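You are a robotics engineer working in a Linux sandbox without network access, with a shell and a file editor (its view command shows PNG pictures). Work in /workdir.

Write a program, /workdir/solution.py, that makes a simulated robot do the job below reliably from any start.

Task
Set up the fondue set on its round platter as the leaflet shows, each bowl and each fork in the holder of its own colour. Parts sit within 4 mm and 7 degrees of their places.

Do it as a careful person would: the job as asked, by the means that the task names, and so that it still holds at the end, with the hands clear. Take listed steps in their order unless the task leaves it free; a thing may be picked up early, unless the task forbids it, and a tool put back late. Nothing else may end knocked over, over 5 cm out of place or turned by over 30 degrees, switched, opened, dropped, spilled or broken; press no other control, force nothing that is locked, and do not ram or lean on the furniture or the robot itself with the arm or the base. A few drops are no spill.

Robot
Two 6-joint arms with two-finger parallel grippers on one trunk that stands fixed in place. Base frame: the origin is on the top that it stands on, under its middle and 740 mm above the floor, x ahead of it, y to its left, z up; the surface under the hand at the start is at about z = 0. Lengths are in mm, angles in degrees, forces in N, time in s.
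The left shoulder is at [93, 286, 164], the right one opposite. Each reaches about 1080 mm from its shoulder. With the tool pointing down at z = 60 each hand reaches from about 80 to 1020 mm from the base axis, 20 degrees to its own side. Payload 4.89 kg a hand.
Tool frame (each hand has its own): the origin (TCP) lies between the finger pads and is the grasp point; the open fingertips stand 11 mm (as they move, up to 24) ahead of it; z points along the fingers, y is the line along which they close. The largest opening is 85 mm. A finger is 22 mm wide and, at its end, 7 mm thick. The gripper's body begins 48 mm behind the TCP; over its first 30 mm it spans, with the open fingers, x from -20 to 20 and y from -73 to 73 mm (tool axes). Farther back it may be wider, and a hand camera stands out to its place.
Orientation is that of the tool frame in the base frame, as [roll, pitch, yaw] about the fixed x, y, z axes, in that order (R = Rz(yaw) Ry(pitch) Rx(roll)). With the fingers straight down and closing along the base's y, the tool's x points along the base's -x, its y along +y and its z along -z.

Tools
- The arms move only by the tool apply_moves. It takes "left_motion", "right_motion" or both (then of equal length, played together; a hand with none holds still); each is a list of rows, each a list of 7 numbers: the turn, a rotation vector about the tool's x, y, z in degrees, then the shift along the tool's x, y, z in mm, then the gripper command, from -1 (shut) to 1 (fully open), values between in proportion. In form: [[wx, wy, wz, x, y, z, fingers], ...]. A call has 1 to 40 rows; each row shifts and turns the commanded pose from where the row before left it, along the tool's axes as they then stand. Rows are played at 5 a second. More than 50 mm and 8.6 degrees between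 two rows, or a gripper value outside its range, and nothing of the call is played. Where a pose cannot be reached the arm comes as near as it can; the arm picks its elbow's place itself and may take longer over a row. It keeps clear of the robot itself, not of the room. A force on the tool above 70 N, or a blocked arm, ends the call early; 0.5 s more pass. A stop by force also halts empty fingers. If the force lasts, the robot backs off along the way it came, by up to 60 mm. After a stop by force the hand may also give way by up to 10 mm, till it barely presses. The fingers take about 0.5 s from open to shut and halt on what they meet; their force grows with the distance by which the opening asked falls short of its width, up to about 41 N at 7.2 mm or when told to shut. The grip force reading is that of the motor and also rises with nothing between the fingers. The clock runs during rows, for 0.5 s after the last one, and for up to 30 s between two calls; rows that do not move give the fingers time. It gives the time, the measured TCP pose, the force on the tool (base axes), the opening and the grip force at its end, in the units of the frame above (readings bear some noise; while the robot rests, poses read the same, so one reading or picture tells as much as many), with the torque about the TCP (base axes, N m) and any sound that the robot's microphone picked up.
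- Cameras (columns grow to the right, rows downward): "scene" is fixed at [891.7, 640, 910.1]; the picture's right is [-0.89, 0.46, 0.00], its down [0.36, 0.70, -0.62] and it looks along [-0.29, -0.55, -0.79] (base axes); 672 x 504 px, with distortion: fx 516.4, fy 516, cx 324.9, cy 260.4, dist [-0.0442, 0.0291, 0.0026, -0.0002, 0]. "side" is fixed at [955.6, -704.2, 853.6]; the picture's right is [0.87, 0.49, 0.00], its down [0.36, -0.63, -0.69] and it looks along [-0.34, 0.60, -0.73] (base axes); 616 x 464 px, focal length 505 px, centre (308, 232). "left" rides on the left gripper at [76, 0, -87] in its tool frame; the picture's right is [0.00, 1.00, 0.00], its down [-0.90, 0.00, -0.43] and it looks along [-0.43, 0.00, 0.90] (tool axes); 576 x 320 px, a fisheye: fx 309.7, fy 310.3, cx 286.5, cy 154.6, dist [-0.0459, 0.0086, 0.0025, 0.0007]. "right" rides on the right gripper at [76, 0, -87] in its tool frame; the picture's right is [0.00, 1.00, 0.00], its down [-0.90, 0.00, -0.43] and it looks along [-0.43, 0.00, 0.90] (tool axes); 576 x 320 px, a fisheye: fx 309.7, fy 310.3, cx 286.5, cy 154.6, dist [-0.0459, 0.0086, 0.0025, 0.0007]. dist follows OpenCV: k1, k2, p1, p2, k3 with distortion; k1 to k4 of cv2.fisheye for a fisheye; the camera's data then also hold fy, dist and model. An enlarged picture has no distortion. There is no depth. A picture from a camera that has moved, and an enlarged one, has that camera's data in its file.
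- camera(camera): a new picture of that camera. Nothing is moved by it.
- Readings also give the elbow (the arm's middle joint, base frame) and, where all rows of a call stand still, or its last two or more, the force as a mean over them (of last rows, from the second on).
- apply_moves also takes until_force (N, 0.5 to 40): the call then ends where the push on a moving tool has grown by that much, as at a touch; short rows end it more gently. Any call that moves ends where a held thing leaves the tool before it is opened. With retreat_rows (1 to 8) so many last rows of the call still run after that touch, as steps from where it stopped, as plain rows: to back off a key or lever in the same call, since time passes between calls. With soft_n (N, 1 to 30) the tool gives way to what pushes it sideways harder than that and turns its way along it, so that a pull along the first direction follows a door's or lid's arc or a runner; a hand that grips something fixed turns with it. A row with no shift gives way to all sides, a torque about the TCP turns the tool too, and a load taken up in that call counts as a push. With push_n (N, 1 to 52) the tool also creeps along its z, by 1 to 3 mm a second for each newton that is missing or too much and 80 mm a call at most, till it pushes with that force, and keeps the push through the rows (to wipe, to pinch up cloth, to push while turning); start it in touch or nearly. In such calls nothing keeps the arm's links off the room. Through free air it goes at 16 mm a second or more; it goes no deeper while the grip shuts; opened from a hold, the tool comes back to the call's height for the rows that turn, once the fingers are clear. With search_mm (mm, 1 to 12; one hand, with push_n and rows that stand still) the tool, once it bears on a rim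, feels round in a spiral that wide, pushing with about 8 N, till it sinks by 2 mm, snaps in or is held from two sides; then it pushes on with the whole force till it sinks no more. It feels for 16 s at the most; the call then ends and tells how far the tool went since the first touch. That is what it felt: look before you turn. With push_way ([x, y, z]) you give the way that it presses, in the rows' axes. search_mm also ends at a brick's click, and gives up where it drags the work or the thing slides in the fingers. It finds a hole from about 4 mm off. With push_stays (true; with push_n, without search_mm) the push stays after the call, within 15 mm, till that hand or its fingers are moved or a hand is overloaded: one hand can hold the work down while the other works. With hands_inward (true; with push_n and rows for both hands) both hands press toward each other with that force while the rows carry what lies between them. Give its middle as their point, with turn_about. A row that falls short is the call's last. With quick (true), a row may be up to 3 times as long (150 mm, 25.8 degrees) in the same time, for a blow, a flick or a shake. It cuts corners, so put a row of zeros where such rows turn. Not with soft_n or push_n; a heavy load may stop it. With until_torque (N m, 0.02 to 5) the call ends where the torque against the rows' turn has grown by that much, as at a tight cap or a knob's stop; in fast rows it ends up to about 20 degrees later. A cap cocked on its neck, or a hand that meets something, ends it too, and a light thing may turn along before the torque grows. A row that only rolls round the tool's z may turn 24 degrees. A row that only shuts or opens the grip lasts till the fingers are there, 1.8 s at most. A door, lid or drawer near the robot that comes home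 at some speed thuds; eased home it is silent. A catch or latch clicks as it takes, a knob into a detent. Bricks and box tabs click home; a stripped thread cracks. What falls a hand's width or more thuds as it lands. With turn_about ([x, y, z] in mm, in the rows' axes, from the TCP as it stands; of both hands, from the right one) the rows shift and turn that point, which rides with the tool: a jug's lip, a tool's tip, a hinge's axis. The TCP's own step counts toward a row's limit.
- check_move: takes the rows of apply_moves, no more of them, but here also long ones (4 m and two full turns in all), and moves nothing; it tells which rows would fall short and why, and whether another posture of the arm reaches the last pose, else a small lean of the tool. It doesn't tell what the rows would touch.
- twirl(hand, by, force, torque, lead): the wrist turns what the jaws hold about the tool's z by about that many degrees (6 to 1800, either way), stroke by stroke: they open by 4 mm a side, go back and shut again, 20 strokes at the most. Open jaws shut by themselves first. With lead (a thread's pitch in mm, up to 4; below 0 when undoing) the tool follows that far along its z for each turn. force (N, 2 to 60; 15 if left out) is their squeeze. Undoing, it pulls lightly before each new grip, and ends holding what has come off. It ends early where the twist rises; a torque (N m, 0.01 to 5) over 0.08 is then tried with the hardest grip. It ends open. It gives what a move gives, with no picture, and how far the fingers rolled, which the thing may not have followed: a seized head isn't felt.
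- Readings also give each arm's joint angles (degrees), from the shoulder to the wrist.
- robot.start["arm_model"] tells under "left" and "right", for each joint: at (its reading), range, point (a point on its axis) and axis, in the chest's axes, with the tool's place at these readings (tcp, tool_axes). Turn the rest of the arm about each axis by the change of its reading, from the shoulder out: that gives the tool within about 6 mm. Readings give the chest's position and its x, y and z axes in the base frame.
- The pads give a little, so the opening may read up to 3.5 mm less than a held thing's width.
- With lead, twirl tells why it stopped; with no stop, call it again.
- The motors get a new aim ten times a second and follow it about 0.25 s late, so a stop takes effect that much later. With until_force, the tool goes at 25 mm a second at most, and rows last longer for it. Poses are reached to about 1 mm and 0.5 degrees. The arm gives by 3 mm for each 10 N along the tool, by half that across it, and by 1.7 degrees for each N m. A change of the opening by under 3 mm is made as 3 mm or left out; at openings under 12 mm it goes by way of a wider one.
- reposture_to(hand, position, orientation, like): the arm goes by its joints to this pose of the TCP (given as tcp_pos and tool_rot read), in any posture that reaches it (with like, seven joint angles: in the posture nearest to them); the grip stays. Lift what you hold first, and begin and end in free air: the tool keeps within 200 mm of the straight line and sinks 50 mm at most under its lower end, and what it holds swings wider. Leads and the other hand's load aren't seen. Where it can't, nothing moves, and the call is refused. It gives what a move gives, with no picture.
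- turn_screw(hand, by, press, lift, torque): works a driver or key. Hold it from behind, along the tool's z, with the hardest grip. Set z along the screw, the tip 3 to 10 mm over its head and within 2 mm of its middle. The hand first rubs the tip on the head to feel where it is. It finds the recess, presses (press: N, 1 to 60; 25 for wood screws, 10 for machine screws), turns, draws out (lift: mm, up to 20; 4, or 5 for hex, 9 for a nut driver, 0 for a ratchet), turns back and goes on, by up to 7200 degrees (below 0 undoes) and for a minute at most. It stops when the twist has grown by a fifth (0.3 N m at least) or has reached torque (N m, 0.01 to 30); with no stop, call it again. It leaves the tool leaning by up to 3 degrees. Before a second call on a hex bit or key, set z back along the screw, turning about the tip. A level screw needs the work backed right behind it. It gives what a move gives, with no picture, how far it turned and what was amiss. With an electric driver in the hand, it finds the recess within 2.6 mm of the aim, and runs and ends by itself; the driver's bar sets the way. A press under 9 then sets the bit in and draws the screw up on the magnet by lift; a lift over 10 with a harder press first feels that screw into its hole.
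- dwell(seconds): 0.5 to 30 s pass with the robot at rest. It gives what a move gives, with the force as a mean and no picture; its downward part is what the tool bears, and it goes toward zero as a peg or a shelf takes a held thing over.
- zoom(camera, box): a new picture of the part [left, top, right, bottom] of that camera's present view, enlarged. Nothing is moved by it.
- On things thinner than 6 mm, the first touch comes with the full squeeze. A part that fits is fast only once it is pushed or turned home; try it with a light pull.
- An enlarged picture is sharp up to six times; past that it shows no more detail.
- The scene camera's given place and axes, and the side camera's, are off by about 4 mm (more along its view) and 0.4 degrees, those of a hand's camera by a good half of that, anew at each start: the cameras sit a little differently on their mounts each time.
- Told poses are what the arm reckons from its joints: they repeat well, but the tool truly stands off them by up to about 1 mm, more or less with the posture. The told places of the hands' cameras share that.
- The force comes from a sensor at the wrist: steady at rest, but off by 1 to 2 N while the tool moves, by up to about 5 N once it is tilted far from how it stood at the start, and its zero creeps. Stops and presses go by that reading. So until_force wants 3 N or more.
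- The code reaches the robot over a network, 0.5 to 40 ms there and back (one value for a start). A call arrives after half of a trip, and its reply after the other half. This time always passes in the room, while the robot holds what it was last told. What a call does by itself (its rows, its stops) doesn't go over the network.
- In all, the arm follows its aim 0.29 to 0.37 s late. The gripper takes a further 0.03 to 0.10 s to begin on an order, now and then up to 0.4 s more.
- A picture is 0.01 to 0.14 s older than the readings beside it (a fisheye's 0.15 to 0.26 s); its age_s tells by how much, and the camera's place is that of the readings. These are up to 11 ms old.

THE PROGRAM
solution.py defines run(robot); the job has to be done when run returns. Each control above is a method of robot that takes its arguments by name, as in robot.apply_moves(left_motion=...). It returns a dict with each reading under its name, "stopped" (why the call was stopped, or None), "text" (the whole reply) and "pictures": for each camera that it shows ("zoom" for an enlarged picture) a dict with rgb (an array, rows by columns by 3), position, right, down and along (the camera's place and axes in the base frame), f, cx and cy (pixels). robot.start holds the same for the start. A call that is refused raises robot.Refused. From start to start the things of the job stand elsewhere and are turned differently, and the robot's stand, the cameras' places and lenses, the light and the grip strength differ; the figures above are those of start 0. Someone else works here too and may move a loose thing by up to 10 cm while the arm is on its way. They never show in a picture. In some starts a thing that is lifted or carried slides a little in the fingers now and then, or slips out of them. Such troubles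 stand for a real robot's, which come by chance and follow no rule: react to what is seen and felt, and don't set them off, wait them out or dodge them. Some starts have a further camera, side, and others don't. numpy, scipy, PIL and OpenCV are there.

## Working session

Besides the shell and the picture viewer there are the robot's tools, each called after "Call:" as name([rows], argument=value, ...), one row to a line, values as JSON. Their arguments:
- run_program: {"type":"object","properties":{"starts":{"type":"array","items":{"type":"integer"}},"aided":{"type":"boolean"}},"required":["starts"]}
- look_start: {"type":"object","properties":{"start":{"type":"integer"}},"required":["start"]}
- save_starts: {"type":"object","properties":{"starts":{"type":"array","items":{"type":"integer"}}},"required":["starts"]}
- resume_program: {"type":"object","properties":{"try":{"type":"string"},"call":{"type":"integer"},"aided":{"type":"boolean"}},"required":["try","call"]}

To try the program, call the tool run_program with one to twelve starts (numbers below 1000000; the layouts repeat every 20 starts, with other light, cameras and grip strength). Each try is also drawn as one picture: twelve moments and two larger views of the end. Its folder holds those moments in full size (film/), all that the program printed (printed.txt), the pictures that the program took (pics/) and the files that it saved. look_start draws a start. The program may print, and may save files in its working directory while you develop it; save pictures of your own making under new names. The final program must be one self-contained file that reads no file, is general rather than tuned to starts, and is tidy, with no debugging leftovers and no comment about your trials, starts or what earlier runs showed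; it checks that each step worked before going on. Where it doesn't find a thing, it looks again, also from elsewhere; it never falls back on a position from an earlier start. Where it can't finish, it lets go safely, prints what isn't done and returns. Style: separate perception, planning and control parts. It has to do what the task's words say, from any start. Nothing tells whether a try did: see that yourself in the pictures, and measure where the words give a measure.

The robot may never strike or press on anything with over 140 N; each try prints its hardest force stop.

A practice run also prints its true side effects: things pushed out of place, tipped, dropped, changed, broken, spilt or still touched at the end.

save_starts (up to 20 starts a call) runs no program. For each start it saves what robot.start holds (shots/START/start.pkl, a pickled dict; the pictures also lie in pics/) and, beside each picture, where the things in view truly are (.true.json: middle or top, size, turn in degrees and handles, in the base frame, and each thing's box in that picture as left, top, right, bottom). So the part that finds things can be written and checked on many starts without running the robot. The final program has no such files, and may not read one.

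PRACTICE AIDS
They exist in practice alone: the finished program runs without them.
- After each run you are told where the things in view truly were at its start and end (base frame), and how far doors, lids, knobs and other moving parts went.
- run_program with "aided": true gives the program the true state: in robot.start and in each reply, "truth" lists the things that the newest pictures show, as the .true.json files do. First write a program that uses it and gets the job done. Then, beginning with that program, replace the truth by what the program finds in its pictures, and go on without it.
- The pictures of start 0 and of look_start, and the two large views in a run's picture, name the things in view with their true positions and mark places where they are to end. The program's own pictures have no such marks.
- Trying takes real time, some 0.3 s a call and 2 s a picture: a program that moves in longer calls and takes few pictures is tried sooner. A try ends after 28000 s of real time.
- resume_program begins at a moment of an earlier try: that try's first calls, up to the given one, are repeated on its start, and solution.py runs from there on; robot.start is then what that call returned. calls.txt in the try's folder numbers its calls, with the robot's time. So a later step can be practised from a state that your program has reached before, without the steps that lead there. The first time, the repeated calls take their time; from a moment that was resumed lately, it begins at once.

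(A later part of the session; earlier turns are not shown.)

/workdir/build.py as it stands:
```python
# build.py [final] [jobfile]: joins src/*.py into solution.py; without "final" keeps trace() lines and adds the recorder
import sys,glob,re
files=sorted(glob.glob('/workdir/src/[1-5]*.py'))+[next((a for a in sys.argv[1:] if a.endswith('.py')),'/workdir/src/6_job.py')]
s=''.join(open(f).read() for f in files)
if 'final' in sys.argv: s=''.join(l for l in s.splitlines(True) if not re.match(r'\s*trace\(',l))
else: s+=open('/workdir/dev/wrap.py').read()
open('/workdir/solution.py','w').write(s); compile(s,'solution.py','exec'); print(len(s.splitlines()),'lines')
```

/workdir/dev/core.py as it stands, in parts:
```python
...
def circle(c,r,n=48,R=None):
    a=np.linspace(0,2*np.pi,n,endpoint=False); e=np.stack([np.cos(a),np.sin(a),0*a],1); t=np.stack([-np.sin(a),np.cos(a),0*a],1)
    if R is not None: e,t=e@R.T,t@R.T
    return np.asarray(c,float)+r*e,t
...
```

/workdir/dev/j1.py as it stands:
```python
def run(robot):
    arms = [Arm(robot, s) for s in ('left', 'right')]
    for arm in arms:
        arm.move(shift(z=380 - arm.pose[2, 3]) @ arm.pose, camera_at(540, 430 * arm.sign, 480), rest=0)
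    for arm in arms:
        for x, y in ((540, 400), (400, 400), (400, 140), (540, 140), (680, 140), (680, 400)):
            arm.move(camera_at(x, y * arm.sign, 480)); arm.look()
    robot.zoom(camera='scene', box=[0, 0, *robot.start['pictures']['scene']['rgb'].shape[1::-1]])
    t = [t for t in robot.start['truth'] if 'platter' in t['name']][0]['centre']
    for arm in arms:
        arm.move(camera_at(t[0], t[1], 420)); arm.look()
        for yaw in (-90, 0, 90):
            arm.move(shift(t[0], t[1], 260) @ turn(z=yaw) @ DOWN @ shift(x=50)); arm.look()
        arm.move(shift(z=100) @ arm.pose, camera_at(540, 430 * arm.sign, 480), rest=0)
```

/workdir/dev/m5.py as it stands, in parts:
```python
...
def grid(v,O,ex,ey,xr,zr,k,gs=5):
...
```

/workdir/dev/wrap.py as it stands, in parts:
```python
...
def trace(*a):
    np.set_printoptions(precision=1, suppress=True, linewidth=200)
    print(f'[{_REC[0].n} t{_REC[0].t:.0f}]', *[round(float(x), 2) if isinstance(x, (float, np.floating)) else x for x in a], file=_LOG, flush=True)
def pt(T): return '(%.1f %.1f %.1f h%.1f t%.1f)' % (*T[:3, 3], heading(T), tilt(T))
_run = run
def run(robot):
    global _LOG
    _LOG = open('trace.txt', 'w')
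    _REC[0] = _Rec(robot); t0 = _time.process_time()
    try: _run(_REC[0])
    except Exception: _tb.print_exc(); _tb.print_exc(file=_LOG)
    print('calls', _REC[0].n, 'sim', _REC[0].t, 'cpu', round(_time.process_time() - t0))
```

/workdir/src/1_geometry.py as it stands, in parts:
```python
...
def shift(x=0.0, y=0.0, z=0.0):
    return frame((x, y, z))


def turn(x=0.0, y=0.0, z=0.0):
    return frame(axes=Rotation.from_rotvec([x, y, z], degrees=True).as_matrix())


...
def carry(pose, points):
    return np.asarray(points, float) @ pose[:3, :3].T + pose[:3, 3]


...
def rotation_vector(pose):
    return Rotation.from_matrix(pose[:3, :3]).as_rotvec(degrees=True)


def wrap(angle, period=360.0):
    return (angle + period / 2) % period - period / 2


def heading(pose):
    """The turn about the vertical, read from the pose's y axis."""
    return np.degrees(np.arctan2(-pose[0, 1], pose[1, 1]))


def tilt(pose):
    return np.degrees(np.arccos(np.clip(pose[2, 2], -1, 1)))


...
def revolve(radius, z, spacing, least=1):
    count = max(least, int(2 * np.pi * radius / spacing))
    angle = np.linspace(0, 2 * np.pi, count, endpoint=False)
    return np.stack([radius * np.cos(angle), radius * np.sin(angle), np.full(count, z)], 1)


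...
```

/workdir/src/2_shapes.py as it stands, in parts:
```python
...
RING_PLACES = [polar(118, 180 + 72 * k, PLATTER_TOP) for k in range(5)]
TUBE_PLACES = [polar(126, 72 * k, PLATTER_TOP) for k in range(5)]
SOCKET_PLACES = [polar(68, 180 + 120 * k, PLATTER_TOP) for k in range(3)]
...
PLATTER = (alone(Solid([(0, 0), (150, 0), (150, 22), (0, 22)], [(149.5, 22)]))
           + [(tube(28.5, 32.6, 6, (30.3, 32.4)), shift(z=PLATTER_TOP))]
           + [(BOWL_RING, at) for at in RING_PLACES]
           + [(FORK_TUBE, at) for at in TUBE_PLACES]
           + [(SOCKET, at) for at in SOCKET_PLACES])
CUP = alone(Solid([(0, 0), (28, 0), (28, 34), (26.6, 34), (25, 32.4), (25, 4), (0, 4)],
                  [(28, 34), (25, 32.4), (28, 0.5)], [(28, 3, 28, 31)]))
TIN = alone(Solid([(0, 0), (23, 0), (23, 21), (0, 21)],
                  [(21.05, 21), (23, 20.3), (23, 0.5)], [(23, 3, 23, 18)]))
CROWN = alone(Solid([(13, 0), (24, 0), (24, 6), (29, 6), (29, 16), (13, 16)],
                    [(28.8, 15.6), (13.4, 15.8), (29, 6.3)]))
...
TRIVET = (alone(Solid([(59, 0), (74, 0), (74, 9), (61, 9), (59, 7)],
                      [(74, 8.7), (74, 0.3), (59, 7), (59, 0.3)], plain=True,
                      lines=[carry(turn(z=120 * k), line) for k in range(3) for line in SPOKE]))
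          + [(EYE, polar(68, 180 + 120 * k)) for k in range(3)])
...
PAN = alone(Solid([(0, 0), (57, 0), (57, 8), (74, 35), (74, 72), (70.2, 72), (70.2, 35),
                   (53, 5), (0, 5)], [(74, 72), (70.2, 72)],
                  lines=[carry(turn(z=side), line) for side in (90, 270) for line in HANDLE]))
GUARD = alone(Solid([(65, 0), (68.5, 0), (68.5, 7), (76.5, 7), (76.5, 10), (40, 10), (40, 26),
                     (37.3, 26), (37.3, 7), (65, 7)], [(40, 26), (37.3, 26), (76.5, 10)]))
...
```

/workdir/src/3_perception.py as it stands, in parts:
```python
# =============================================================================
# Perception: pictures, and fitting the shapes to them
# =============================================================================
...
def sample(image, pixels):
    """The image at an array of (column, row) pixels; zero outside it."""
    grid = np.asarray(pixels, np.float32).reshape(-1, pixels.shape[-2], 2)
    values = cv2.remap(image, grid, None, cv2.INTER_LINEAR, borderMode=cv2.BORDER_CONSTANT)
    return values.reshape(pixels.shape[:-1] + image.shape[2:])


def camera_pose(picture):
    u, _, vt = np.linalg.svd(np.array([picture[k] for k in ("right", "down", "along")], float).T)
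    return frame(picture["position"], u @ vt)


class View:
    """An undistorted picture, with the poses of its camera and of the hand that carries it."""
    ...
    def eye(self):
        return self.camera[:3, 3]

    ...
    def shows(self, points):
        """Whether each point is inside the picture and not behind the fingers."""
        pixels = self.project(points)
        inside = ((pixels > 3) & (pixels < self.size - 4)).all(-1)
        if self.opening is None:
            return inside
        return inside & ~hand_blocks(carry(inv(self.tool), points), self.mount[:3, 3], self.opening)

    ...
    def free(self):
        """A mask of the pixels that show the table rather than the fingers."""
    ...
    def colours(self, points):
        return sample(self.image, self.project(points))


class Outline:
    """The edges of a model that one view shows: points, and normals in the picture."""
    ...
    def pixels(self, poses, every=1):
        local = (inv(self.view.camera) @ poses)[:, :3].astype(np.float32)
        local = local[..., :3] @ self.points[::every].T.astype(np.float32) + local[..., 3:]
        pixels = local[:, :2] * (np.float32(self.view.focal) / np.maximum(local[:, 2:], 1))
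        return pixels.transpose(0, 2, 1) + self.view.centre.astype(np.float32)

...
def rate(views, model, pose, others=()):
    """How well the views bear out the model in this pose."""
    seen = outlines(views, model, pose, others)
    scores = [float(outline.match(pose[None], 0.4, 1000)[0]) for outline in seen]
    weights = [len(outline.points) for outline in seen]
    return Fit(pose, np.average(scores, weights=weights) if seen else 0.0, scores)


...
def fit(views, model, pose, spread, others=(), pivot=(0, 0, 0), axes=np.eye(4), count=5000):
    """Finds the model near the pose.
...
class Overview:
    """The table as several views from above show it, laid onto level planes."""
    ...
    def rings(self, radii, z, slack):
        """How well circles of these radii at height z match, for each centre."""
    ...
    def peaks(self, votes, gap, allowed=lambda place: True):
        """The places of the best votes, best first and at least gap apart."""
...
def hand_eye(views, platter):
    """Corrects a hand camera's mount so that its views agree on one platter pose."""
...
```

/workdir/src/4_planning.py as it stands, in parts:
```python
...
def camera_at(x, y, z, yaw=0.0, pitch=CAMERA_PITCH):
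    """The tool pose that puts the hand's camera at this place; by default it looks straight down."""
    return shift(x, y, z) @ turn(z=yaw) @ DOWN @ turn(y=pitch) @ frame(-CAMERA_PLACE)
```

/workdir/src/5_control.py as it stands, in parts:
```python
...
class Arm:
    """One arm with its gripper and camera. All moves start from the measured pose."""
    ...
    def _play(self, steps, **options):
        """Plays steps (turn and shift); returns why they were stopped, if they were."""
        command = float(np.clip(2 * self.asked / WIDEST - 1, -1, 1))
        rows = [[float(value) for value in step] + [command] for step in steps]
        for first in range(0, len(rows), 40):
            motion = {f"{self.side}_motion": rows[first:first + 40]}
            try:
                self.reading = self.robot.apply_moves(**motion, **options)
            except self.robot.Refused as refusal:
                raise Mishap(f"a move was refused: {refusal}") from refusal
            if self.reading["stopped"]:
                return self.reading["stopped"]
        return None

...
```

```bash
cd /workdir && python3 - <<'E'
s=open('dev/j1.py').read()
s=s.replace("for x, y in ((540, 400), (400, 400), (400, 140), (540, 140), (680, 140), (680, 400)):","for x, y, p in ((520, 410, 20), (400, 410, 25), (400, 150, 25), (520, 150, 20), (630, 150, 12), (630, 410, 12)):")
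s=s.replace("camera_at(x, y * arm.sign, 480)","camera_at(x, y * arm.sign, 470, 0, p)").replace("camera_at(t[0], t[1], 420)","camera_at(t[0] - 40, t[1], 420, 0, 18)")
open('dev/j1.py','w').write(s)
E
python3 build.py dev/j1.py
```

```text
734 lines
```

Call:
run_program(starts=[3,12,9], aided=true)

```text
start 3: the program ran to its end; ended at 71 s after 45 calls; force stops 0; side effects: none; picture: runs/009_start3/film.png
truly, at the start (base frame, mm): fondue platter middle [529.0, 0.0, 41.0], turned 91.0 degrees; burner cup middle [429.0, -210.0, 29.0], turned 91.0 degrees; fuel gel tin middle [516.0, -206.0, 23.0], turned 91.0 degrees; burner crown middle [732.0, -412.0, 17.0], turned -89.0 degrees; trivet leg middle [680.0, 292.0, 59.0], turned 90.0 degrees; trivet leg middle [680.0, 338.0, 59.0], turned 90.0 degrees; trivet leg middle [680.0, 384.0, 59.0], turned 90.0 degrees; trivet ring middle [640.0, -253.0, 17.0], turned 91.0 degrees; fondue pan middle [484.0, -366.0, 48.0], turned 136.0 degrees; splash guard middle [465.0, 355.0, 25.0], turned 90.0 degrees; sauce bowl middle [507.0, 214.0, 30.0], turned 90.0 degrees; fondue fork middle [629.0, 442.0, 119.0], turned 90.0 degrees; sauce bowl middle [621.0, 370.0, 30.0], turned -165.0 degrees; fondue fork middle [553.0, 442.0, 119.0], turned 90.0 degrees; sauce bowl middle [680.0, 214.0, 30.0], turned 90.0 degrees; fondue fork middle [705.0, 442.0, 119.0], turned 90.0 degrees
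truly, at the end (base frame, mm): fondue platter middle [529.0, 0.0, 41.0], turned 91.0 degrees; burner cup middle [429.0, -210.0, 29.0], turned 91.0 degrees; fuel gel tin middle [516.0, -206.0, 23.0], turned 91.0 degrees; burner crown middle [732.0, -412.0, 17.0], turned -89.0 degrees; trivet leg middle [680.0, 292.0, 59.0], turned 90.0 degrees; trivet leg middle [680.0, 338.0, 59.0], turned 90.0 degrees; trivet leg middle [680.0, 384.0, 59.0], turned 90.0 degrees; trivet ring middle [640.0, -253.0, 17.0], turned 91.0 degrees; fondue pan middle [484.0, -366.0, 48.0], turned 136.0 degrees; splash guard middle [465.0, 355.0, 25.0], turned 90.0 degrees; sauce bowl middle [507.0, 214.0, 30.0], turned 90.0 degrees; fondue fork middle [629.0, 442.0, 119.0], turned 90.0 degrees; sauce bowl middle [621.0, 370.0, 30.0], turned -165.0 degrees; fondue fork middle [553.0, 442.0, 119.0], turned 90.0 degrees; sauce bowl middle [680.0, 214.0, 30.0], turned 90.0 degrees; fondue fork middle [705.0, 442.0, 119.0], turned 90.0 degrees
calls 45 sim 71.2 cpu 1

start 12: the program ran to its end; ended at 73 s after 45 calls; force stops 0; side effects: none; picture: runs/009_start12/film.png
truly, at the start (base frame, mm): fondue platter middle [530.0, 5.0, 41.0], turned 90.0 degrees; burner cup middle [421.0, -210.0, 29.0], turned 90.0 degrees; fuel gel tin middle [508.0, -207.0, 23.0], turned 90.0 degrees; burner crown middle [706.0, -450.0, 18.0], turned 31.0 degrees; trivet leg middle [680.0, 292.0, 59.0], turned 90.0 degrees; trivet leg middle [680.0, 338.0, 59.0], turned 90.0 degrees; trivet leg middle [680.0, 384.0, 59.0], turned 90.0 degrees; trivet ring middle [654.0, -233.0, 17.0], turned 91.0 degrees; fondue pan middle [508.0, -448.0, 48.0], turned -157.0 degrees; splash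 guard middle [465.0, 355.0, 25.0], turned 90.0 degrees; sauce bowl middle [507.0, 214.0, 30.0], turned 90.0 degrees; fondue fork middle [629.0, 442.0, 119.0], turned 90.0 degrees; sauce bowl middle [597.0, 334.0, 30.0], turned 126.0 degrees; fondue fork middle [553.0, 442.0, 119.0], turned 90.0 degrees; sauce bowl middle [680.0, 214.0, 30.0], turned 90.0 degrees; fondue fork middle [705.0, 442.0, 119.0], turned 90.0 degrees
truly, at the end (base frame, mm): fondue platter middle [530.0, 5.0, 41.0], turned 90.0 degrees; burner cup middle [421.0, -210.0, 29.0], turned 90.0 degrees; fuel gel tin middle [508.0, -207.0, 23.0], turned 90.0 degrees; burner crown middle [706.0, -450.0, 18.0], turned 31.0 degrees; trivet leg middle [680.0, 292.0, 59.0], turned 90.0 degrees; trivet leg middle [680.0, 338.0, 59.0], turned 90.0 degrees; trivet leg middle [680.0, 384.0, 59.0], turned 90.0 degrees; trivet ring middle [654.0, -233.0, 17.0], turned 91.0 degrees; fondue pan middle [508.0, -448.0, 48.0], turned -157.0 degrees; splash guard middle [465.0, 355.0, 25.0], turned 90.0 degrees; sauce bowl middle [507.0, 214.0, 30.0], turned 90.0 degrees; fondue fork middle [629.0, 442.0, 119.0], turned 90.0 degrees; sauce bowl middle [597.0, 334.0, 30.0], turned 126.0 degrees; fondue fork middle [553.0, 442.0, 119.0], turned 90.0 degrees; sauce bowl middle [680.0, 214.0, 30.0], turned 90.0 degrees; fondue fork middle [705.0, 442.0, 119.0], turned 90.0 degrees
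calls 45 sim 73.0 cpu 1

start 9: the program ran to its end; ended at 71 s after 45 calls; force stops 0; side effects: none; picture: runs/009_start9/film.png
truly, at the start (base frame, mm): fondue platter middle [544.0, 8.0, 41.0], turned 90.0 degrees; burner cup middle [423.0, -208.0, 29.0], turned 90.0 degrees; fuel gel tin middle [515.0, -189.0, 23.0], turned -179.0 degrees; burner crown middle [656.0, -466.0, 15.0], turned 39.0 degrees; trivet leg middle [680.0, 292.0, 59.0], turned 90.0 degrees; trivet leg middle [680.0, 338.0, 59.0], turned 90.0 degrees; trivet leg middle [680.0, 384.0, 59.0], turned 90.0 degrees; trivet ring middle [633.0, -255.0, 17.0], turned 90.0 degrees; fondue pan middle [475.0, -365.0, 48.0], turned 135.0 degrees; splash guard middle [465.0, 355.0, 25.0], turned 90.0 degrees; sauce bowl middle [507.0, 214.0, 30.0], turned 90.0 degrees; fondue fork middle [629.0, 442.0, 119.0], turned 90.0 degrees; sauce bowl middle [614.0, 387.0, 30.0], turned 16.0 degrees; fondue fork middle [553.0, 442.0, 119.0], turned 90.0 degrees; sauce bowl middle [680.0, 214.0, 30.0], turned 90.0 degrees; fondue fork middle [705.0, 442.0, 119.0], turned 90.0 degrees
truly, at the end (base frame, mm): fondue platter middle [544.0, 8.0, 41.0], turned 90.0 degrees; burner cup middle [423.0, -208.0, 29.0], turned 90.0 degrees; fuel gel tin middle [515.0, -189.0, 23.0], turned -179.0 degrees; burner crown middle [656.0, -466.0, 15.0], turned 39.0 degrees; trivet leg middle [680.0, 292.0, 59.0], turned 90.0 degrees; trivet leg middle [680.0, 338.0, 59.0], turned 90.0 degrees; trivet leg middle [680.0, 384.0, 59.0], turned 90.0 degrees; trivet ring middle [633.0, -255.0, 17.0], turned 90.0 degrees; fondue pan middle [475.0, -365.0, 48.0], turned 135.0 degrees; splash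 guard middle [465.0, 355.0, 25.0], turned 90.0 degrees; sauce bowl middle [507.0, 214.0, 30.0], turned 90.0 degrees; fondue fork middle [629.0, 442.0, 119.0], turned 90.0 degrees; sauce bowl middle [614.0, 387.0, 30.0], turned 16.0 degrees; fondue fork middle [553.0, 442.0, 119.0], turned 90.0 degrees; sauce bowl middle [680.0, 214.0, 30.0], turned 90.0 degrees; fondue fork middle [705.0, 442.0, 119.0], turned 90.0 degrees
calls 45 sim 70.9 cpu 1
```

```bash
cd /workdir && cat > dev/rp.py <<'E'
# offline helpers: loads src into this namespace, reads recorded runs, draws overlays
import glob,pickle,sys,time
_fs=sorted(glob.glob('/workdir/src/[1-6]*.py'))
for _f in _fs: exec(compile(open(_f).read(),_f,'exec'))
np.set_printoptions(precision=2,suppress=True,linewidth=200)
def trace(*a): print(*[round(float(x),2) if isinstance(x,(float,np.floating)) else x for x in a])
def pt(T): return '(%.1f %.1f %.1f h%.1f t%.1f)' % (*T[:3, 3], heading(T), tilt(T))
def load(run):
    d=glob.glob(f'/workdir/runs/{run}*')[0] if not run.startswith('/') else run
    f=open(glob.glob(d+'/**/calls.pkl',recursive=True)[0],'rb'); out=[]
    while True:
        try: n,kw,rep=pickle.load(f)
        except Exception: break
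        for p in rep.get('pictures',{}).values(): p['rgb']=cv2.imdecode(p['rgb'],1)
        out.append((n,kw,rep))
    return out
class Fake:
    class Refused(Exception): pass
    def __init__(s,calls): s.start=calls[0][2]; s.calls=calls; s.n=0
    def __getattr__(s,name):
        def call(**kw):
            s.n+=1
            if s.n>=len(s.calls) or s.calls[s.n][0]!=name: raise SystemExit(f'diverged at {s.n}')
            return s.calls[s.n][2]
        return call
def views(calls):
    arms={h:Arm(Fake(calls),h) for h in('left','right')}; V={}
    for i,(n,kw,rep) in enumerate(calls):
        if n=='apply_moves':
            for h in arms:
                if h+'_motion' in kw: arms[h].reading=rep
        if n=='zoom':
            p=rep['pictures']['zoom']; a=arms.get(kw['camera'])
            V[i]=View(p,camera_pose(p)@inv(a.told_mount),a.mount,a.opening) if a else View(p,camera_pose(p),np.eye(4)); V[i].side=kw['camera']
    return V
def draw(v,items=(),tag='',mask=False):
    im=v.rgb.copy()
    if mask: im[v.free<.5]//=2; im[v.free<.5]+=np.uint8([0,0,90])
    for m,T in items:
        o=Outline(v,m,T)
        if len(o.points):
            for u in o.pixels(T[None])[0]: cv2.circle(im,(int(u[0]*16),int(u[1]*16)),14,(0,255,255),-1,cv2.LINE_AA,4)
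    cv2.putText(im,str(tag),(3,16),0,.55,(255,255,0),2); return im
def sheet(ims,cols=4,sz=400,out='/workdir/v/a.png'):
    L=[]
    for im in ims:
        k=sz/max(im.shape[:2]); im=cv2.resize(im,None,fx=k,fy=k,interpolation=cv2.INTER_AREA); c=np.zeros((sz,sz,3),np.uint8); c[:im.shape[0],:im.shape[1]]=im[:sz,:sz]; L.append(c)
    while len(L)%cols: L.append(np.zeros_like(L[0]))
    cv2.imwrite(out,np.vstack([np.hstack(L[i:i+cols]) for i in range(0,len(L),cols)])[...,::-1])
E
cat > /tmp/t.py <<'E'
exec(open('/workdir/dev/rp.py').read())
C=load('009_start3'); V=views(C); print(list(V))
sheet([draw(v,tag=i,mask=v.opening is not None) for i,v in list(V.items())[:17]],6,280)
E
python3 /tmp/t.py; ls runs/009_start3
```

```text
[4, 6, 8, 10, 12, 14, 16, 18, 20, 22, 24, 26, 27, 29, 31, 33, 35, 38, 40, 42, 44]
calls.pkl
calls.txt
film
film.png
pics
printed.txt
solution.py
trace.txt
```

View /workdir/v/a.png

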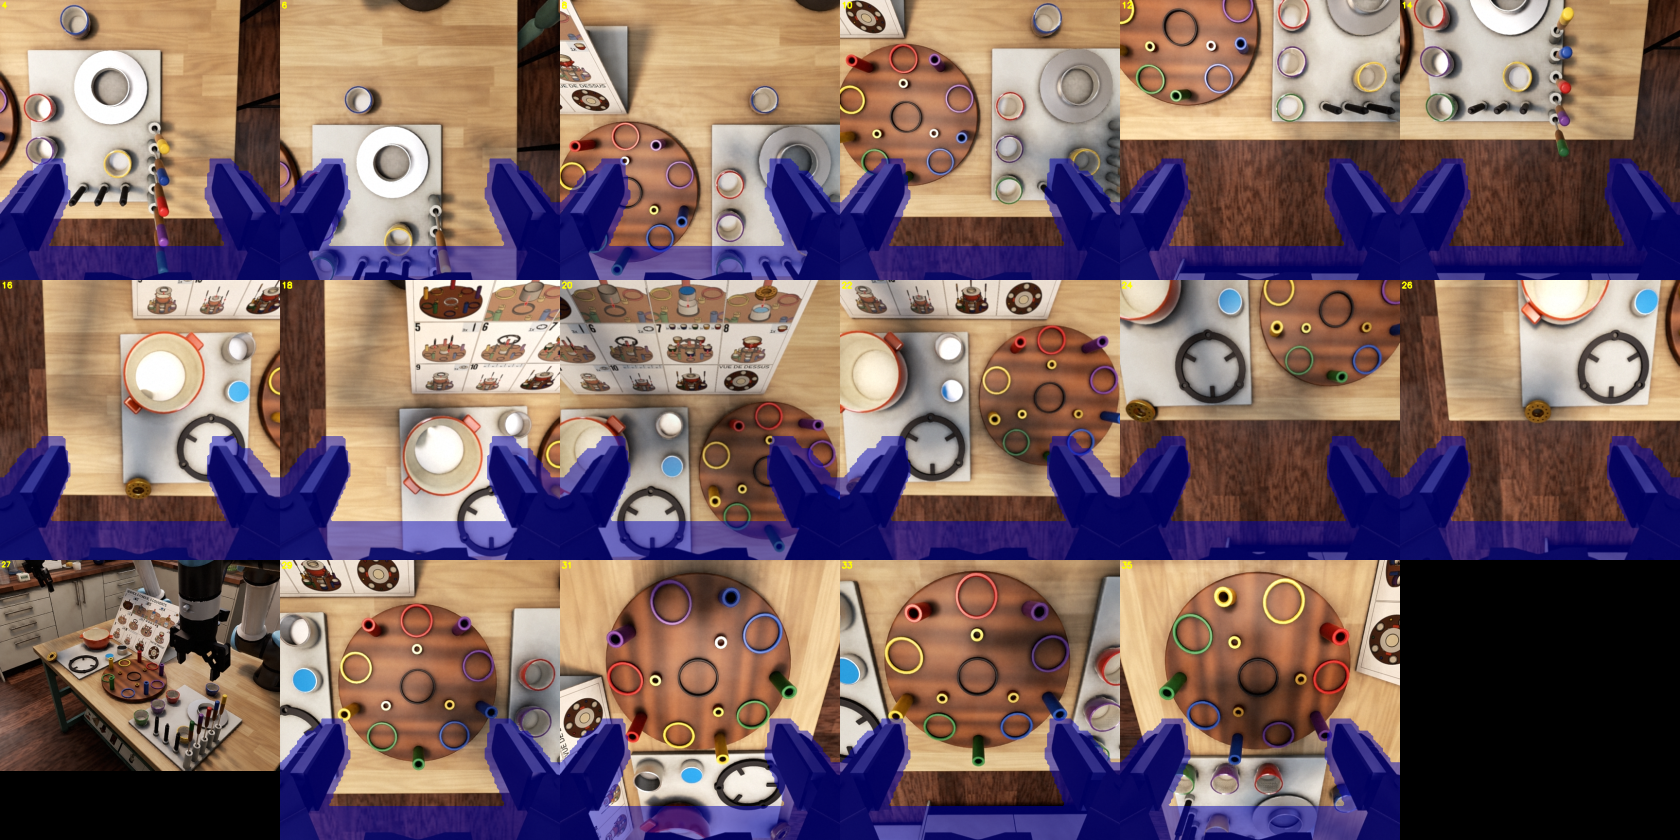

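```bash
cd /workdir && cat > /tmp/t.py <<'E'
exec(open('/workdir/dev/rp.py').read())
out={}
for run in ('009_start3','009_start12','009_start9'):
    C=load(run); V=list(views(C).values()); S=V[:12]; t0=time.time()
    ov=Overview(S,(250,-620),(820,620))
    votes=ov.rings([149.5],22,3)+ov.rings([31.3],28,2.5)
    pk=[p for p,_ in zip(ov.peaks(votes,30),range(3))]; print(run,pk,time.time()-t0)
    c=pk[0][0]; poses=np.array([shift(*c)@turn(z=a) for a in range(360)])
    sc=[]
    for a in range(0,360,3):
        T=shift(*c)@turn(z=a); sc.append(0)
    near=[v for v in S if v.shows(np.array([[*c,22.]]))[0]]
    marks=[(ov.rings([27.3],28,2.5),RING_PLACES),(ov.rings([7],34,2.5),SOCKET_PLACES)]
    sc=sum(sample(m,((poses@np.array([a[:,3] for a in pl]).T)[:,:2].transpose(0,2,1)-ov.grid[0,0])/ov.CELL).mean(1) for m,pl in marks)
    a=int(np.argmax(sc)); print(a,sc.max(),sc[(a+72)%360],sc[(a+120)%360],time.time()-t0)
    f=fit(near,PLATTER,poses[a],(8,8,0,0,0,4)); print(pt(f.pose),f.score,np.array(f.scores),time.time()-t0)
    for h,W in(('left',V[13:17]),('right',V[17:])):
        told=W[0].mount; r=hand_eye(W,f.pose); d=inv(told)@r[0]; print(h,d[:3,3],rotation_vector(d),pt(r[1]),r[0][:3,3],time.time()-t0,[round(rate([v],PLATTER,r[1]).score,2) for v in W])
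        out[run,h]=r
pickle.dump(out,open('/workdir/dev/cal9.pkl','wb'))
E
python3 /tmp/t.py
```

```text
009_start3 [(array([528.75,   0.  ]), 0.65594482421875), (array([507.5 , 218.75]), 0.30333736538887024), (array([ 496.25, -112.5 ]), 0.3027456998825073)] 1.7205657958984375
0 0.7089937 0.35694793 0.3641312 2.40501070022583
(528.0 0.1 0.0 h0.6 t0.0) 0.41312821792846915 [0.47 0.48 0.46 0.35 0.31] 2.9293406009674072
left [0.59 2.24 1.34] [ 0.26 -0.13  0.38] (528.1 0.3 0.0 h0.2 t0.0) [ 73.31   1.26 -87.06] 3.529071569442749 [np.float64(0.48), np.float64(0.48), np.float64(0.48), np.float64(0.45)]
right [-0.29 -1.09 -4.01] [-0.28 -0.07 -0.08] (529.9 0.4 0.0 h0.7 t0.0) [ 77.01  -0.2  -90.75] 4.196033239364624 [np.float64(0.45), np.float64(0.46), np.float64(0.47), np.float64(0.44)]
009_start12 [(array([531.25,   3.75]), 0.6075254678726196), (array([601.25, 335.  ]), 0.33653387427330017), (array([ 497.5 , -106.25]), 0.2976762652397156)] 1.625685453414917
0 0.7012501 0.32865638 0.34497136 2.2439472675323486
(532.3 3.0 0.0 h0.0 t0.0) 0.380081275678324 [0.44 0.48 0.29 0.32] 2.6686179637908936
left [-1.78 -0.79  0.08] [ 0.23  0.3  -0.08] (530.0 3.7 0.0 h0.1 t0.0) [ 76.47  -2.78 -87.29] 3.2532434463500977 [np.float64(0.47), np.float64(0.46), np.float64(0.46), np.float64(0.43)]
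right [-0.44 -3.47  1.81] [-0.2   0.04  0.18] (528.5 4.3 0.0 h-0.3 t0.0) [ 79.55  -0.39 -84.87] 3.9341437816619873 [np.float64(0.48), np.float64(0.45), np.float64(0.48), np.float64(0.44)]
009_start9 [(array([545.,  10.]), 0.47426968812942505), (array([ 511.25, -103.75]), 0.29288962483406067), (array([508.75, 123.75]), 0.2716160714626312)] 1.5799977779388428
0 0.45805478 0.27256736 0.17348614 2.218323230743408
(543.3 11.2 0.0 h-0.2 t0.0) 0.2819845310496171 [0.4  0.43 0.35 0.1  0.11] 2.7226884365081787
left [-3.22 -0.3   2.14] [-0.14 -0.12  0.12] (543.8 7.8 0.0 h-0.3 t0.0) [ 74.35  -2.45 -85.55] 3.3015007972717285 [np.float64(0.45), np.float64(0.46), np.float64(0.45), np.float64(0.42)]
right [ 1.78 -2.43  0.6 ] [-0.11 -0.11  0.45] (545.5 6.0 0.0 h-0.9 t0.0) [ 76.13   0.58 -86.51] 3.968763589859009 [np.float64(0.43), np.float64(0.42), np.float64(0.43), np.float64(0.39)]
```

```bash
cd /workdir && cat > /tmp/t.py <<'E'
exec(open('/workdir/dev/rp.py').read())
cal=pickle.load(open('/workdir/dev/cal9.pkl','rb'))
def hsv(c): 
    h=cv2.cvtColor(np.float32(c).reshape(1,-1,3)/255,cv2.COLOR_RGB2HSV)[0]; return h
for run in ('009_start3','009_start12','009_start9'):
    C=load(run); V=list(views(C).values()); S=V[:12]; t0=time.time(); print(run)
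    for v in S: v.mount=cal[run,v.side][0]
    pl=cal[run,'left'][1]
    ov=Overview(S,(250,-620),(820,620))
    for name,m,radii,h,n in(('cup',CUP,(28,25.3),34,8),('tin',TIN,(22,),21,3),('crown',CROWN,(28.5,13.5),16,4),('trivet',TRIVET,(74,59),5,2),('pan',PAN,(74,70.2),72,2),('guard',GUARD,(39,76.5),18,2)):
        vs=[ov.rings(radii,z+h,2.) for z in(0,12)]; votes=np.maximum(*vs)
        for (c,s),_ in zip(ov.peaks(votes,20,lambda p:norm(p-pl[:2,3])>150),range(n)):
            near=[v for v in S if v.shows(np.array([[*c,22.]]))[0]]
            f=fit(near,m,shift(*c,8),(6,6,10,30,30,0) if name=='crown' else (4,4,9,5,5,0 if name not in('pan','trivet') else 60),pivot=(0,0,h),count=2500)
            r={'cup':26.3,'tin':12,'crown':26,'trivet':67,'pan':72,'guard':58}[name]
            ring=carry(f.pose,revolve(r,{'cup':34.5,'trivet':9,'guard':10}.get(name,h),4)); col=np.median(np.concatenate([v.colours(ring)[v.shows(ring)] for v in near]),0)
            print('  ',name,c,round(s,2),pt(f.pose),round(f.score,2),len(near),col.round(),hsv(col)[0])
    print(time.time()-t0)
E
python3 /tmp/t.py
```

```text
009_start3
   cup [621.25 370.  ] 0.39 (620.8 369.2 13.5 h0.0 t1.2) 0.47 5 [224. 193.  99.] [44.85  0.56  0.88]
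   cup [335.  287.5] 0.34 (335.2 288.4 1.9 h0.0 t0.9) 0.41 4 [ 92.  92. 128.] [240.5    0.28   0.5 ]
   cup [506.25 215.  ] 0.33 (507.0 214.2 14.0 h-0.0 t0.8) 0.41 5 [188.  89.  76.] [6.83 0.59 0.74]
   cup [680.   213.75] 0.32 (681.6 214.6 13.5 h0.0 t3.0) 0.42 3 [101. 127.  84.] [95.58  0.34  0.5 ]
   cup [592.5  213.75] 0.31 (592.3 214.8 14.4 h-0.0 t1.4) 0.36 5 [128.  92. 126.] [303.53   0.28   0.5 ]
   cup [ 430.   -208.75] 0.28 (430.4 -211.0 13.3 h0.0 t2.0) 0.37 4 [167. 153. 141.] [27.87  0.15  0.66]
   cup [ 520.   -208.75] 0.26 (519.6 -206.9 -1.7 h-0.0 t0.5) 0.3 5 [161. 146. 137.] [23.29  0.15  0.63]
   cup [463.75 356.25] 0.25 (464.1 357.1 -1.1 h0.0 t1.7) 0.28 4 [144. 133. 122.] [30.86  0.15  0.56]
   tin [ 517.5 -205. ] 0.39 (517.4 -206.8 10.4 h-0.1 t5.4) 0.46 5 [ 89. 182. 240.] [203.12   0.63   0.94]
   tin [ 428.75 -208.75] 0.29 (429.4 -207.7 4.1 h0.0 t1.0) 0.31 4 [251. 248. 248.] [3.42 0.01 0.98]
   tin [622.5 375. ] 0.28 (624.2 373.4 13.0 h-0.0 t2.7) 0.32 5 [192. 177. 157.] [33.9   0.18  0.75]
   crown [621.25 370.  ] 0.27 (621.3 370.9 13.3 h0.3 t10.2) 0.35 5 [178. 159. 110.] [42.82  0.39  0.7 ]
   crown [507.5  218.75] 0.24 (506.0 218.4 11.4 h-0.0 t2.7) 0.31 5 [177. 128. 111.] [15.55  0.37  0.69]
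   crown [680.   218.75] 0.24 (681.1 218.8 13.1 h0.0 t5.7) 0.33 3 [126. 127. 100.] [64.19  0.22  0.5 ]
   crown [335.   291.25] 0.24 (333.3 289.2 3.7 h0.6 t12.2) 0.3 4 [130. 114. 111.] [11.13  0.15  0.51]
   trivet [ 643.75 -252.5 ] 0.34 (643.4 -252.7 11.5 h1.2 t0.4) 0.58 3 [58. 50. 48.] [14.33  0.17  0.23]
   trivet [ 487.5  -368.75] 0.21 (489.2 -367.7 4.5 h-2.8 t0.8) 0.15 5 [211. 188. 155.] [35.61  0.27  0.83]
   pan [ 485.   -366.25] 0.34 (485.6 -365.3 11.7 h-0.3 t0.5) 0.53 5 [202.  90.  55.] [14.24  0.73  0.79]
   pan [ 492.5 -347.5] 0.18 (492.8 -348.1 9.8 h-2.2 t1.1) 0.16 5 [211. 186. 161.] [29.86  0.24  0.83]
   guard [465. 355.] 0.31 (465.2 355.0 10.3 h0.0 t0.2) 0.39 4 [252. 250. 252.] [291.33   0.01   0.99]
   guard [ 487.5 -362.5] 0.19 (489.1 -362.7 14.9 h-0.0 t2.1) 0.18 5 [217. 194. 158.] [36.6   0.27  0.85]
10.680507898330688
009_start12
   cup [597.5 332.5] 0.38 (596.6 332.2 13.6 h-0.0 t0.5) 0.49 6 [190. 162.  81.] [44.64  0.57  0.74]
   cup [325.  247.5] 0.33 (324.4 248.3 1.1 h0.0 t0.8) 0.46 4 [ 68.  69. 103.] [239.47   0.34   0.4 ]
   cup [506.25 212.5 ] 0.32 (506.8 212.8 14.2 h0.0 t0.8) 0.44 5 [147.  63.  54.] [5.85 0.63 0.58]
   cup [680.  212.5] 0.3 (680.7 213.1 14.0 h0.0 t1.0) 0.45 3 [75. 97. 59.] [93.84  0.4   0.38]
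   cup [593.75 212.5 ] 0.29 (593.0 213.5 14.5 h-0.0 t1.0) 0.42 5 [96. 63. 93.] [305.75   0.34   0.38]
   cup [ 502.5  -208.75] 0.26 (504.6 -209.4 -1.3 h-0.0 t2.2) 0.32 5 [146. 126. 115.] [22.44  0.22  0.57]
   cup [ 418.75 -211.25] 0.25 (419.0 -212.0 12.8 h-0.0 t1.5) 0.33 4 [148. 129. 114.] [26.23  0.23  0.58]
   cup [ 700. -450.] 0.25 (699.4 -451.6 4.8 h-0.0 t0.6) 0.31 2 [97. 68. 42.] [28.34  0.57  0.38]
   tin [ 506.25 -207.5 ] 0.36 (505.0 -207.6 9.0 h-0.0 t0.9) 0.38 5 [ 67. 150. 205.] [203.98   0.67   0.8 ]
   tin [592.5 337.5] 0.28 (592.6 338.8 12.1 h-0.0 t1.1) 0.3 5 [161. 150. 135.] [33.52  0.16  0.63]
   tin [327.5 250. ] 0.26 (325.6 248.3 12.7 h0.0 t2.7) 0.31 4 [135. 115.  93.] [31.54  0.31  0.53]
   crown [596.25 332.5 ] 0.28 (595.6 329.5 15.2 h0.4 t9.1) 0.35 6 [157. 134.  87.] [40.24  0.44  0.62]
   crown [682.5  213.75] 0.25 (683.4 211.9 10.8 h-1.5 t18.2) 0.33 3 [109. 107.  85.] [56.11  0.22  0.43]
   crown [508.75 216.25] 0.24 (505.7 216.9 10.4 h-0.1 t6.6) 0.31 5 [135.  93.  80.] [14.43  0.41  0.53]
   crown [593.75 217.5 ] 0.23 (595.1 217.5 12.1 h0.1 t5.2) 0.29 5 [103.  83.  83.] [0.54 0.2  0.4 ]
   trivet [ 656.25 -235.  ] 0.28 (655.2 -234.3 12.5 h0.9 t0.2) 0.42 5 [51. 42. 40.] [10.45  0.2   0.2 ]
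   trivet [ 506.25 -442.5 ] 0.24 (507.2 -441.8 6.5 h-0.7 t1.0) 0.14 3 [200. 169. 135.] [31.18  0.33  0.78]
   pan [ 506.25 -448.75] 0.33 (506.5 -449.5 11.8 h-3.8 t0.8) 0.4 3 [201.  85.  45.] [15.32  0.77  0.79]
   pan [ 521.25 -435.  ] 0.18 (521.0 -437.2 4.5 h2.3 t0.9) 0.13 5 [184. 152. 119.] [30.28  0.35  0.72]
   guard [466.25 353.75] 0.31 (464.6 353.5 9.8 h0.0 t0.6) 0.45 3 [205. 196. 191.] [22.76  0.07  0.8 ]
   guard [ 512.5  -448.75] 0.2 (511.5 -451.5 12.3 h-0.0 t1.5) 0.19 3 [202. 177. 142.] [35.26  0.3   0.79]
10.080297946929932
009_start9
   cup [615.  387.5] 0.32 (614.1 386.3 14.5 h-0.0 t0.9) 0.45 5 [202. 180.  92.] [47.91  0.54  0.79]
   cup [327.5 160. ] 0.32 (327.7 161.4 1.8 h-0.0 t2.0) 0.39 4 [ 66.  70. 104.] [232.7    0.37   0.41]
   cup [506.25 213.75] 0.32 (509.1 215.1 14.3 h0.0 t1.9) 0.39 5 [148.  59.  45.] [8.06 0.69 0.58]
   cup [680.   213.75] 0.29 (680.6 214.8 14.5 h-0.0 t0.5) 0.35 3 [78. 95. 53.] [84.39  0.44  0.37]
   cup [592.5  213.75] 0.28 (592.7 214.6 15.4 h-0.0 t1.6) 0.35 5 [99. 63. 91.] [313.43   0.37   0.39]
   cup [ 425. -210.] 0.24 (425.5 -211.6 13.7 h-0.1 t3.8) 0.29 4 [111.  88.  64.] [31.07  0.42  0.43]
   cup [ 656.25 -466.25] 0.23 (655.9 -469.7 3.9 h-0.0 t3.0) 0.3 2 [148. 110.  52.] [36.49  0.65  0.58]
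   cup [ 520. -195.] 0.22 (520.7 -193.5 1.9 h-0.0 t0.8) 0.23 5 [122. 106.  84.] [34.93  0.31  0.48]
   tin [ 517.5  -191.25] 0.35 (516.1 -192.3 12.5 h0.0 t2.0) 0.37 5 [ 51. 113. 163.] [206.84   0.69   0.64]
   tin [615.   381.25] 0.26 (615.6 380.3 9.2 h0.0 t0.6) 0.29 5 [101.  84.  66.] [30.57  0.34  0.4 ]
   tin [328.75 162.5 ] 0.26 (329.5 163.4 14.0 h-0.0 t1.5) 0.3 4 [113.  90.  64.] [31.16  0.44  0.44]
   crown [613.75 387.5 ] 0.26 (613.2 385.2 9.6 h0.4 t9.6) 0.34 5 [166. 145.  95.] [42.16  0.43  0.65]
   crown [ 658.75 -470.  ] 0.25 (657.8 -464.8 8.5 h-0.4 t20.0) 0.39 2 [120.  72.  18.] [31.75  0.85  0.47]
   crown [683.75 216.25] 0.24 (687.3 214.6 10.7 h-0.9 t14.5) 0.3 3 [ 95. 102.  64.] [71.8   0.38  0.4 ]
   crown [508.75 218.75] 0.23 (507.8 218.8 9.2 h0.3 t8.6) 0.28 5 [138.  85.  65.] [16.05  0.53  0.54]
   trivet [ 637.5 -257.5] 0.28 (638.3 -257.4 11.4 h-0.2 t1.8) 0.34 6 [36. 29. 25.] [20.95  0.32  0.14]
   trivet [482.5  366.25] 0.22 (482.5 366.8 7.4 h1.9 t2.0) 0.15 3 [137. 116.  98.] [28.    0.28  0.54]
   pan [ 476.25 -367.5 ] 0.31 (476.5 -362.7 7.8 h-0.0 t3.4) 0.32 4 [189.  97.  50.] [20.19  0.73  0.74]
   pan [467.5 365. ] 0.19 (469.0 359.5 5.1 h-0.5 t2.9) 0.17 4 [156. 133. 110.] [29.32  0.3   0.61]
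   guard [466.25 355.  ] 0.3 (465.2 355.0 9.4 h0.0 t0.8) 0.48 3 [183. 165. 146.] [30.29  0.2   0.72]
   guard [ 658.75 -257.5 ] 0.18 (658.2 -256.9 8.6 h0.0 t1.1) 0.17 4 [105.  89.  68.] [34.54  0.35  0.41]
10.205957651138306
```

```bash
cd /workdir && cat > /tmp/t.py <<'E'
exec(open('/workdir/dev/rp.py').read())
cal=pickle.load(open('/workdir/dev/cal9.pkl','rb'))
def hsv(c): 
    return cv2.cvtColor(np.float32(c).reshape(1,-1,3),cv2.COLOR_RGB2HSV)[0]
def white(vs):
    px=np.concatenate([v.image[::6,::6][v.free[::6,::6]>.99] for v in vs]); px=px[(px.max(1)<245)&(px.max(1)>np.percentile(px.max(1),40))]
    s=np.ptp(px,axis=1)/px.max(1); a,b=np.percentile(s,[3,20]); return np.median(px[(s>a)&(s<b)],0)
for run,crown,cup,tin,pan,yb,bb in (('009_start3',(732,-412),(430,-211),(517,-207),(485.6,-365.3),(620.8,369.2),(335.2,288.4)),('009_start12',(704,-451),(419,-212),(506,-207.6),(506.5,-449.5),(596.6,332.2),(324.4,248.3)),('009_start9',(657,-466),(425,-211),(516,-192),(476.5,-366),(614.1,386.3),(327.7,161.4))):
    C=load(run); V=list(views(C).values()); S=V[:12]; print(run)
    for v in V: v.mount=cal[run,v.side][0] if v.side!='scene' else v.mount
    W={'left':white(S[:6]),'right':white(S[6:])}; print(W)
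    def show(name,T,r,z,vs=S):
        ring=carry(T,revolve(r,z,3,12)); o=[]
        for v in vs:
            m=v.shows(ring)
            if m.mean()>.6: h=hsv(np.median(v.colours(ring)[m],0)/W[v.side])[0]; o.append('%3d %.2f %.2f'%tuple(h))
        print('  %-8s'%name,' | '.join(o[:6]))
    show('crown',shift(*crown),18,20); show('cuprim',shift(*cup),26.5,46); show('cupin',shift(*cup),18,46); show('tin',shift(*tin),12,33); show('pan',shift(*pan),72,84)
    show('table',shift(340,400),20,0); show('table',shift(700,-520),20,0); show('plat',cal[run,'left'][1],45,22);show('floor',shift(830,-300),20,0)
    for n,c,z in(('red',(507,214),48),('purple',(593,214),48),('green',(680,214),48),('yellow',yb,48),('blue',bb,36)): show(n,shift(*c),26,z)
    for k,n in enumerate(('yellow','blue','red','purple','green')): show('f'+n,shift(553+38*k+8.5,442),2,214)
    show('leg',shift(680,338),3,80); show('fhand',shift(629+5,442),2,175)
    if run=='009_start3':
        for k in range(5): show('tube',cal[run,'left'][1]@TUBE_PLACES[k],8.7,60,V[13:17]); show('ring',cal[run,'left'][1]@RING_PLACES[k],27.2,6,V[13:17])
E
python3 /tmp/t.py
```

```text
009_start3
{'left': array([217.01, 210.44, 200.5 ], dtype=float32), 'right': array([216.65, 209.17, 199.68], dtype=float32)}
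  crown     36 0.80 0.60 |  37 0.83 0.51 |  36 0.80 0.61
  cuprim    28 0.10 0.79 |  25 0.11 0.81 |  18 0.09 0.54 |  16 0.10 0.73
  cupin    265 0.03 0.88 | 307 0.03 0.90 |  25 0.06 0.97 | 205 0.06 1.24
  tin      203 0.68 1.22 | 208 0.59 1.03 | 217 0.10 1.27 | 206 0.64 1.10 | 203 0.72 1.21
  pan       13 0.69 0.98 |  12 0.66 0.84 |  14 0.74 0.82
  table     31 0.41 0.94 |  32 0.39 0.91 |  30 0.43 0.82 |  32 0.44 0.88
  table     38 0.27 1.08 |  33 0.29 0.82
  plat      19 0.46 0.84 |  19 0.45 0.88 |  21 0.49 0.91 |  19 0.56 0.67 |  19 0.56 0.73
  floor     16 0.51 0.46 |  15 0.47 0.41
  red        3 0.46 0.93 |   5 0.54 0.79 |   5 0.53 0.84 |   4 0.52 0.96 |   9 0.52 0.91
  purple   289 0.22 0.70 | 288 0.24 0.60 | 278 0.31 0.51 | 286 0.30 0.64 | 299 0.21 0.67
  green     95 0.32 0.60 | 106 0.29 0.63 |  97 0.24 0.63
  yellow    47 0.48 1.10 |  46 0.54 0.82 |  48 0.50 1.08 |  47 0.46 1.03
  blue     233 0.41 0.71 | 236 0.36 0.64 | 239 0.27 0.58 | 234 0.33 0.66
  fyellow   48 0.70 1.13 |  50 0.64 1.15
  fblue    225 0.75 0.69 | 222 0.66 0.90
  fred       2 0.83 0.90 | 359 0.71 0.99
  fpurple  278 0.63 0.54 | 277 0.54 0.75
  fgreen   133 0.53 0.46
  leg      356 0.14 0.12 | 350 0.17 0.08 |   8 0.13 0.15
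  fhand     25 0.74 0.41 |   3 0.64 0.94
  tube     120 0.37 0.76 | 119 0.39 0.82 | 117 0.44 0.73 | 122 0.45 0.78
  ring       2 0.57 1.05 |   3 0.68 1.06 |   3 0.48 1.09 |   2 0.76 1.03
  tube     225 0.70 0.63 | 228 0.57 0.79 | 222 0.70 0.88 | 225 0.66 0.80
  ring      60 0.34 1.15 |  57 0.57 1.15 |  55 0.48 1.16 |  62 0.41 1.19
  tube     280 0.49 0.80 | 282 0.46 0.88 | 272 0.53 0.63 | 279 0.54 0.62
  ring     116 0.30 0.81 | 110 0.39 0.82 | 113 0.41 0.73 | 123 0.34 0.88
  tube       5 0.51 1.12 |   3 0.73 1.08 |   8 0.37 1.16 |   2 0.72 1.12
  ring     227 0.56 0.78 | 225 0.48 1.06 | 225 0.60 0.84 | 224 0.63 0.83
  tube      56 0.48 1.17 |  57 0.55 1.17 |  53 0.60 1.16 |  63 0.39 1.20
  ring     277 0.50 0.68 | 277 0.39 0.72 | 266 0.53 0.57 | 269 0.59 0.50
009_start12
{'left': array([173.82, 164.98, 155.3 ], dtype=float32), 'right': array([204.85, 191.02, 179.46], dtype=float32)}
  crown     36 0.85 0.46 |  36 0.86 0.49
  cuprim    26 0.17 0.77 |  25 0.12 0.78 |  28 0.10 0.69 |  22 0.09 0.69
  cupin     24 0.08 0.94 |   0 0.05 0.96 |  62 0.03 1.23 | 344 0.02 1.12
  tin      205 0.75 1.15 | 210 0.59 1.21 | 225 0.11 1.25 | 207 0.70 1.07 | 205 0.79 1.10
  pan       16 0.73 0.95 |  16 0.76 1.00
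  table     31 0.44 0.82 |  31 0.41 0.98 |  31 0.44 0.87 |  32 0.45 0.92
  table     37 0.25 1.11 |  35 0.29 0.95
  plat      20 0.49 0.81 |  20 0.53 0.77 |  19 0.60 0.57 |  19 0.60 0.69
  floor     17 0.57 0.36 |  15 0.49 0.50 |  15 0.50 0.47 |  16 0.51 0.35
  red        7 0.55 0.80 |   4 0.53 0.84 |   0 0.49 0.85 | 359 0.39 0.84 |   6 0.55 0.88
  purple   298 0.26 0.56 | 285 0.33 0.63 | 284 0.28 0.56 | 288 0.30 0.59 | 288 0.32 0.65
  green     97 0.29 0.61 | 101 0.31 0.58 |  99 0.34 0.60
  yellow    47 0.50 1.03 |  49 0.46 1.22 |  48 0.58 1.03 |  47 0.58 1.09 |  48 0.51 1.17
  blue     235 0.38 0.59 | 238 0.32 0.76 | 235 0.38 0.63 | 235 0.29 0.70
  fyellow   49 0.72 1.06 |  49 0.71 1.25
  fblue    224 0.79 0.73 | 223 0.72 0.92
  fred       1 0.81 0.94 |   1 0.77 1.07
  fpurple  272 0.63 0.75 | 276 0.57 0.80
  fgreen   130 0.55 0.69
  leg        2 0.16 0.09 | 339 0.17 0.08 |  18 0.25 0.11
  fhand     24 0.71 0.54 |   2 0.63 1.15
009_start9
{'left': array([192.11, 183.49, 171.68], dtype=float32), 'right': array([212.2 , 202.97, 175.3 ], dtype=float32)}
  crown     32 0.84 0.47 |  33 0.81 0.65
  cuprim    25 0.30 0.50 |  24 0.29 0.52 |  26 0.17 0.50 |  23 0.19 0.59
  cupin     19 0.27 0.66 |  24 0.23 0.68 |  22 0.31 0.73 | 341 0.04 1.13
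  tin      209 0.82 0.90 | 213 0.72 0.91 | 233 0.13 1.38 | 211 0.73 0.90 | 208 0.85 0.94
  pan       17 0.69 0.98 |  16 0.61 0.86 |  16 0.65 0.70
  table     30 0.49 0.80 |  30 0.49 0.75 |  32 0.44 0.90 |  32 0.47 0.87
  table     35 0.15 1.09 |  35 0.14 1.12
  plat      20 0.62 0.59 |  18 0.63 0.53 |  18 0.68 0.46 |  18 0.69 0.46
  floor     16 0.58 0.26 |  14 0.46 0.54 |  13 0.50 0.43 |  17 0.62 0.27
  red        5 0.54 0.91 |   4 0.63 0.91 |   6 0.65 0.83 |   4 0.66 0.83 |   6 0.70 0.98
  purple   288 0.40 0.63 | 285 0.36 0.67 | 285 0.37 0.58 | 287 0.42 0.55 | 287 0.34 0.75
  green    104 0.39 0.59 |  99 0.40 0.56 | 100 0.41 0.66
  yellow    49 0.49 1.09 |  50 0.53 0.99 |  52 0.55 1.03 |  49 0.57 1.03 |  50 0.51 1.18
  blue     227 0.40 0.75 | 228 0.48 0.58 | 235 0.34 0.65 | 229 0.30 0.60
  fyellow   51 0.69 1.20 |  47 0.78 1.26
  fblue    223 0.73 1.10 | 223 0.74 0.88
  fred       1 0.75 1.16 |   2 0.83 1.09
  fpurple  272 0.59 1.08 | 278 0.57 0.91
  fgreen   130 0.52 1.04
  leg       11 0.12 0.14 |   8 0.11 0.10 |  15 0.22 0.18
  fhand     28 0.65 0.85 |   5 0.63 1.31
```

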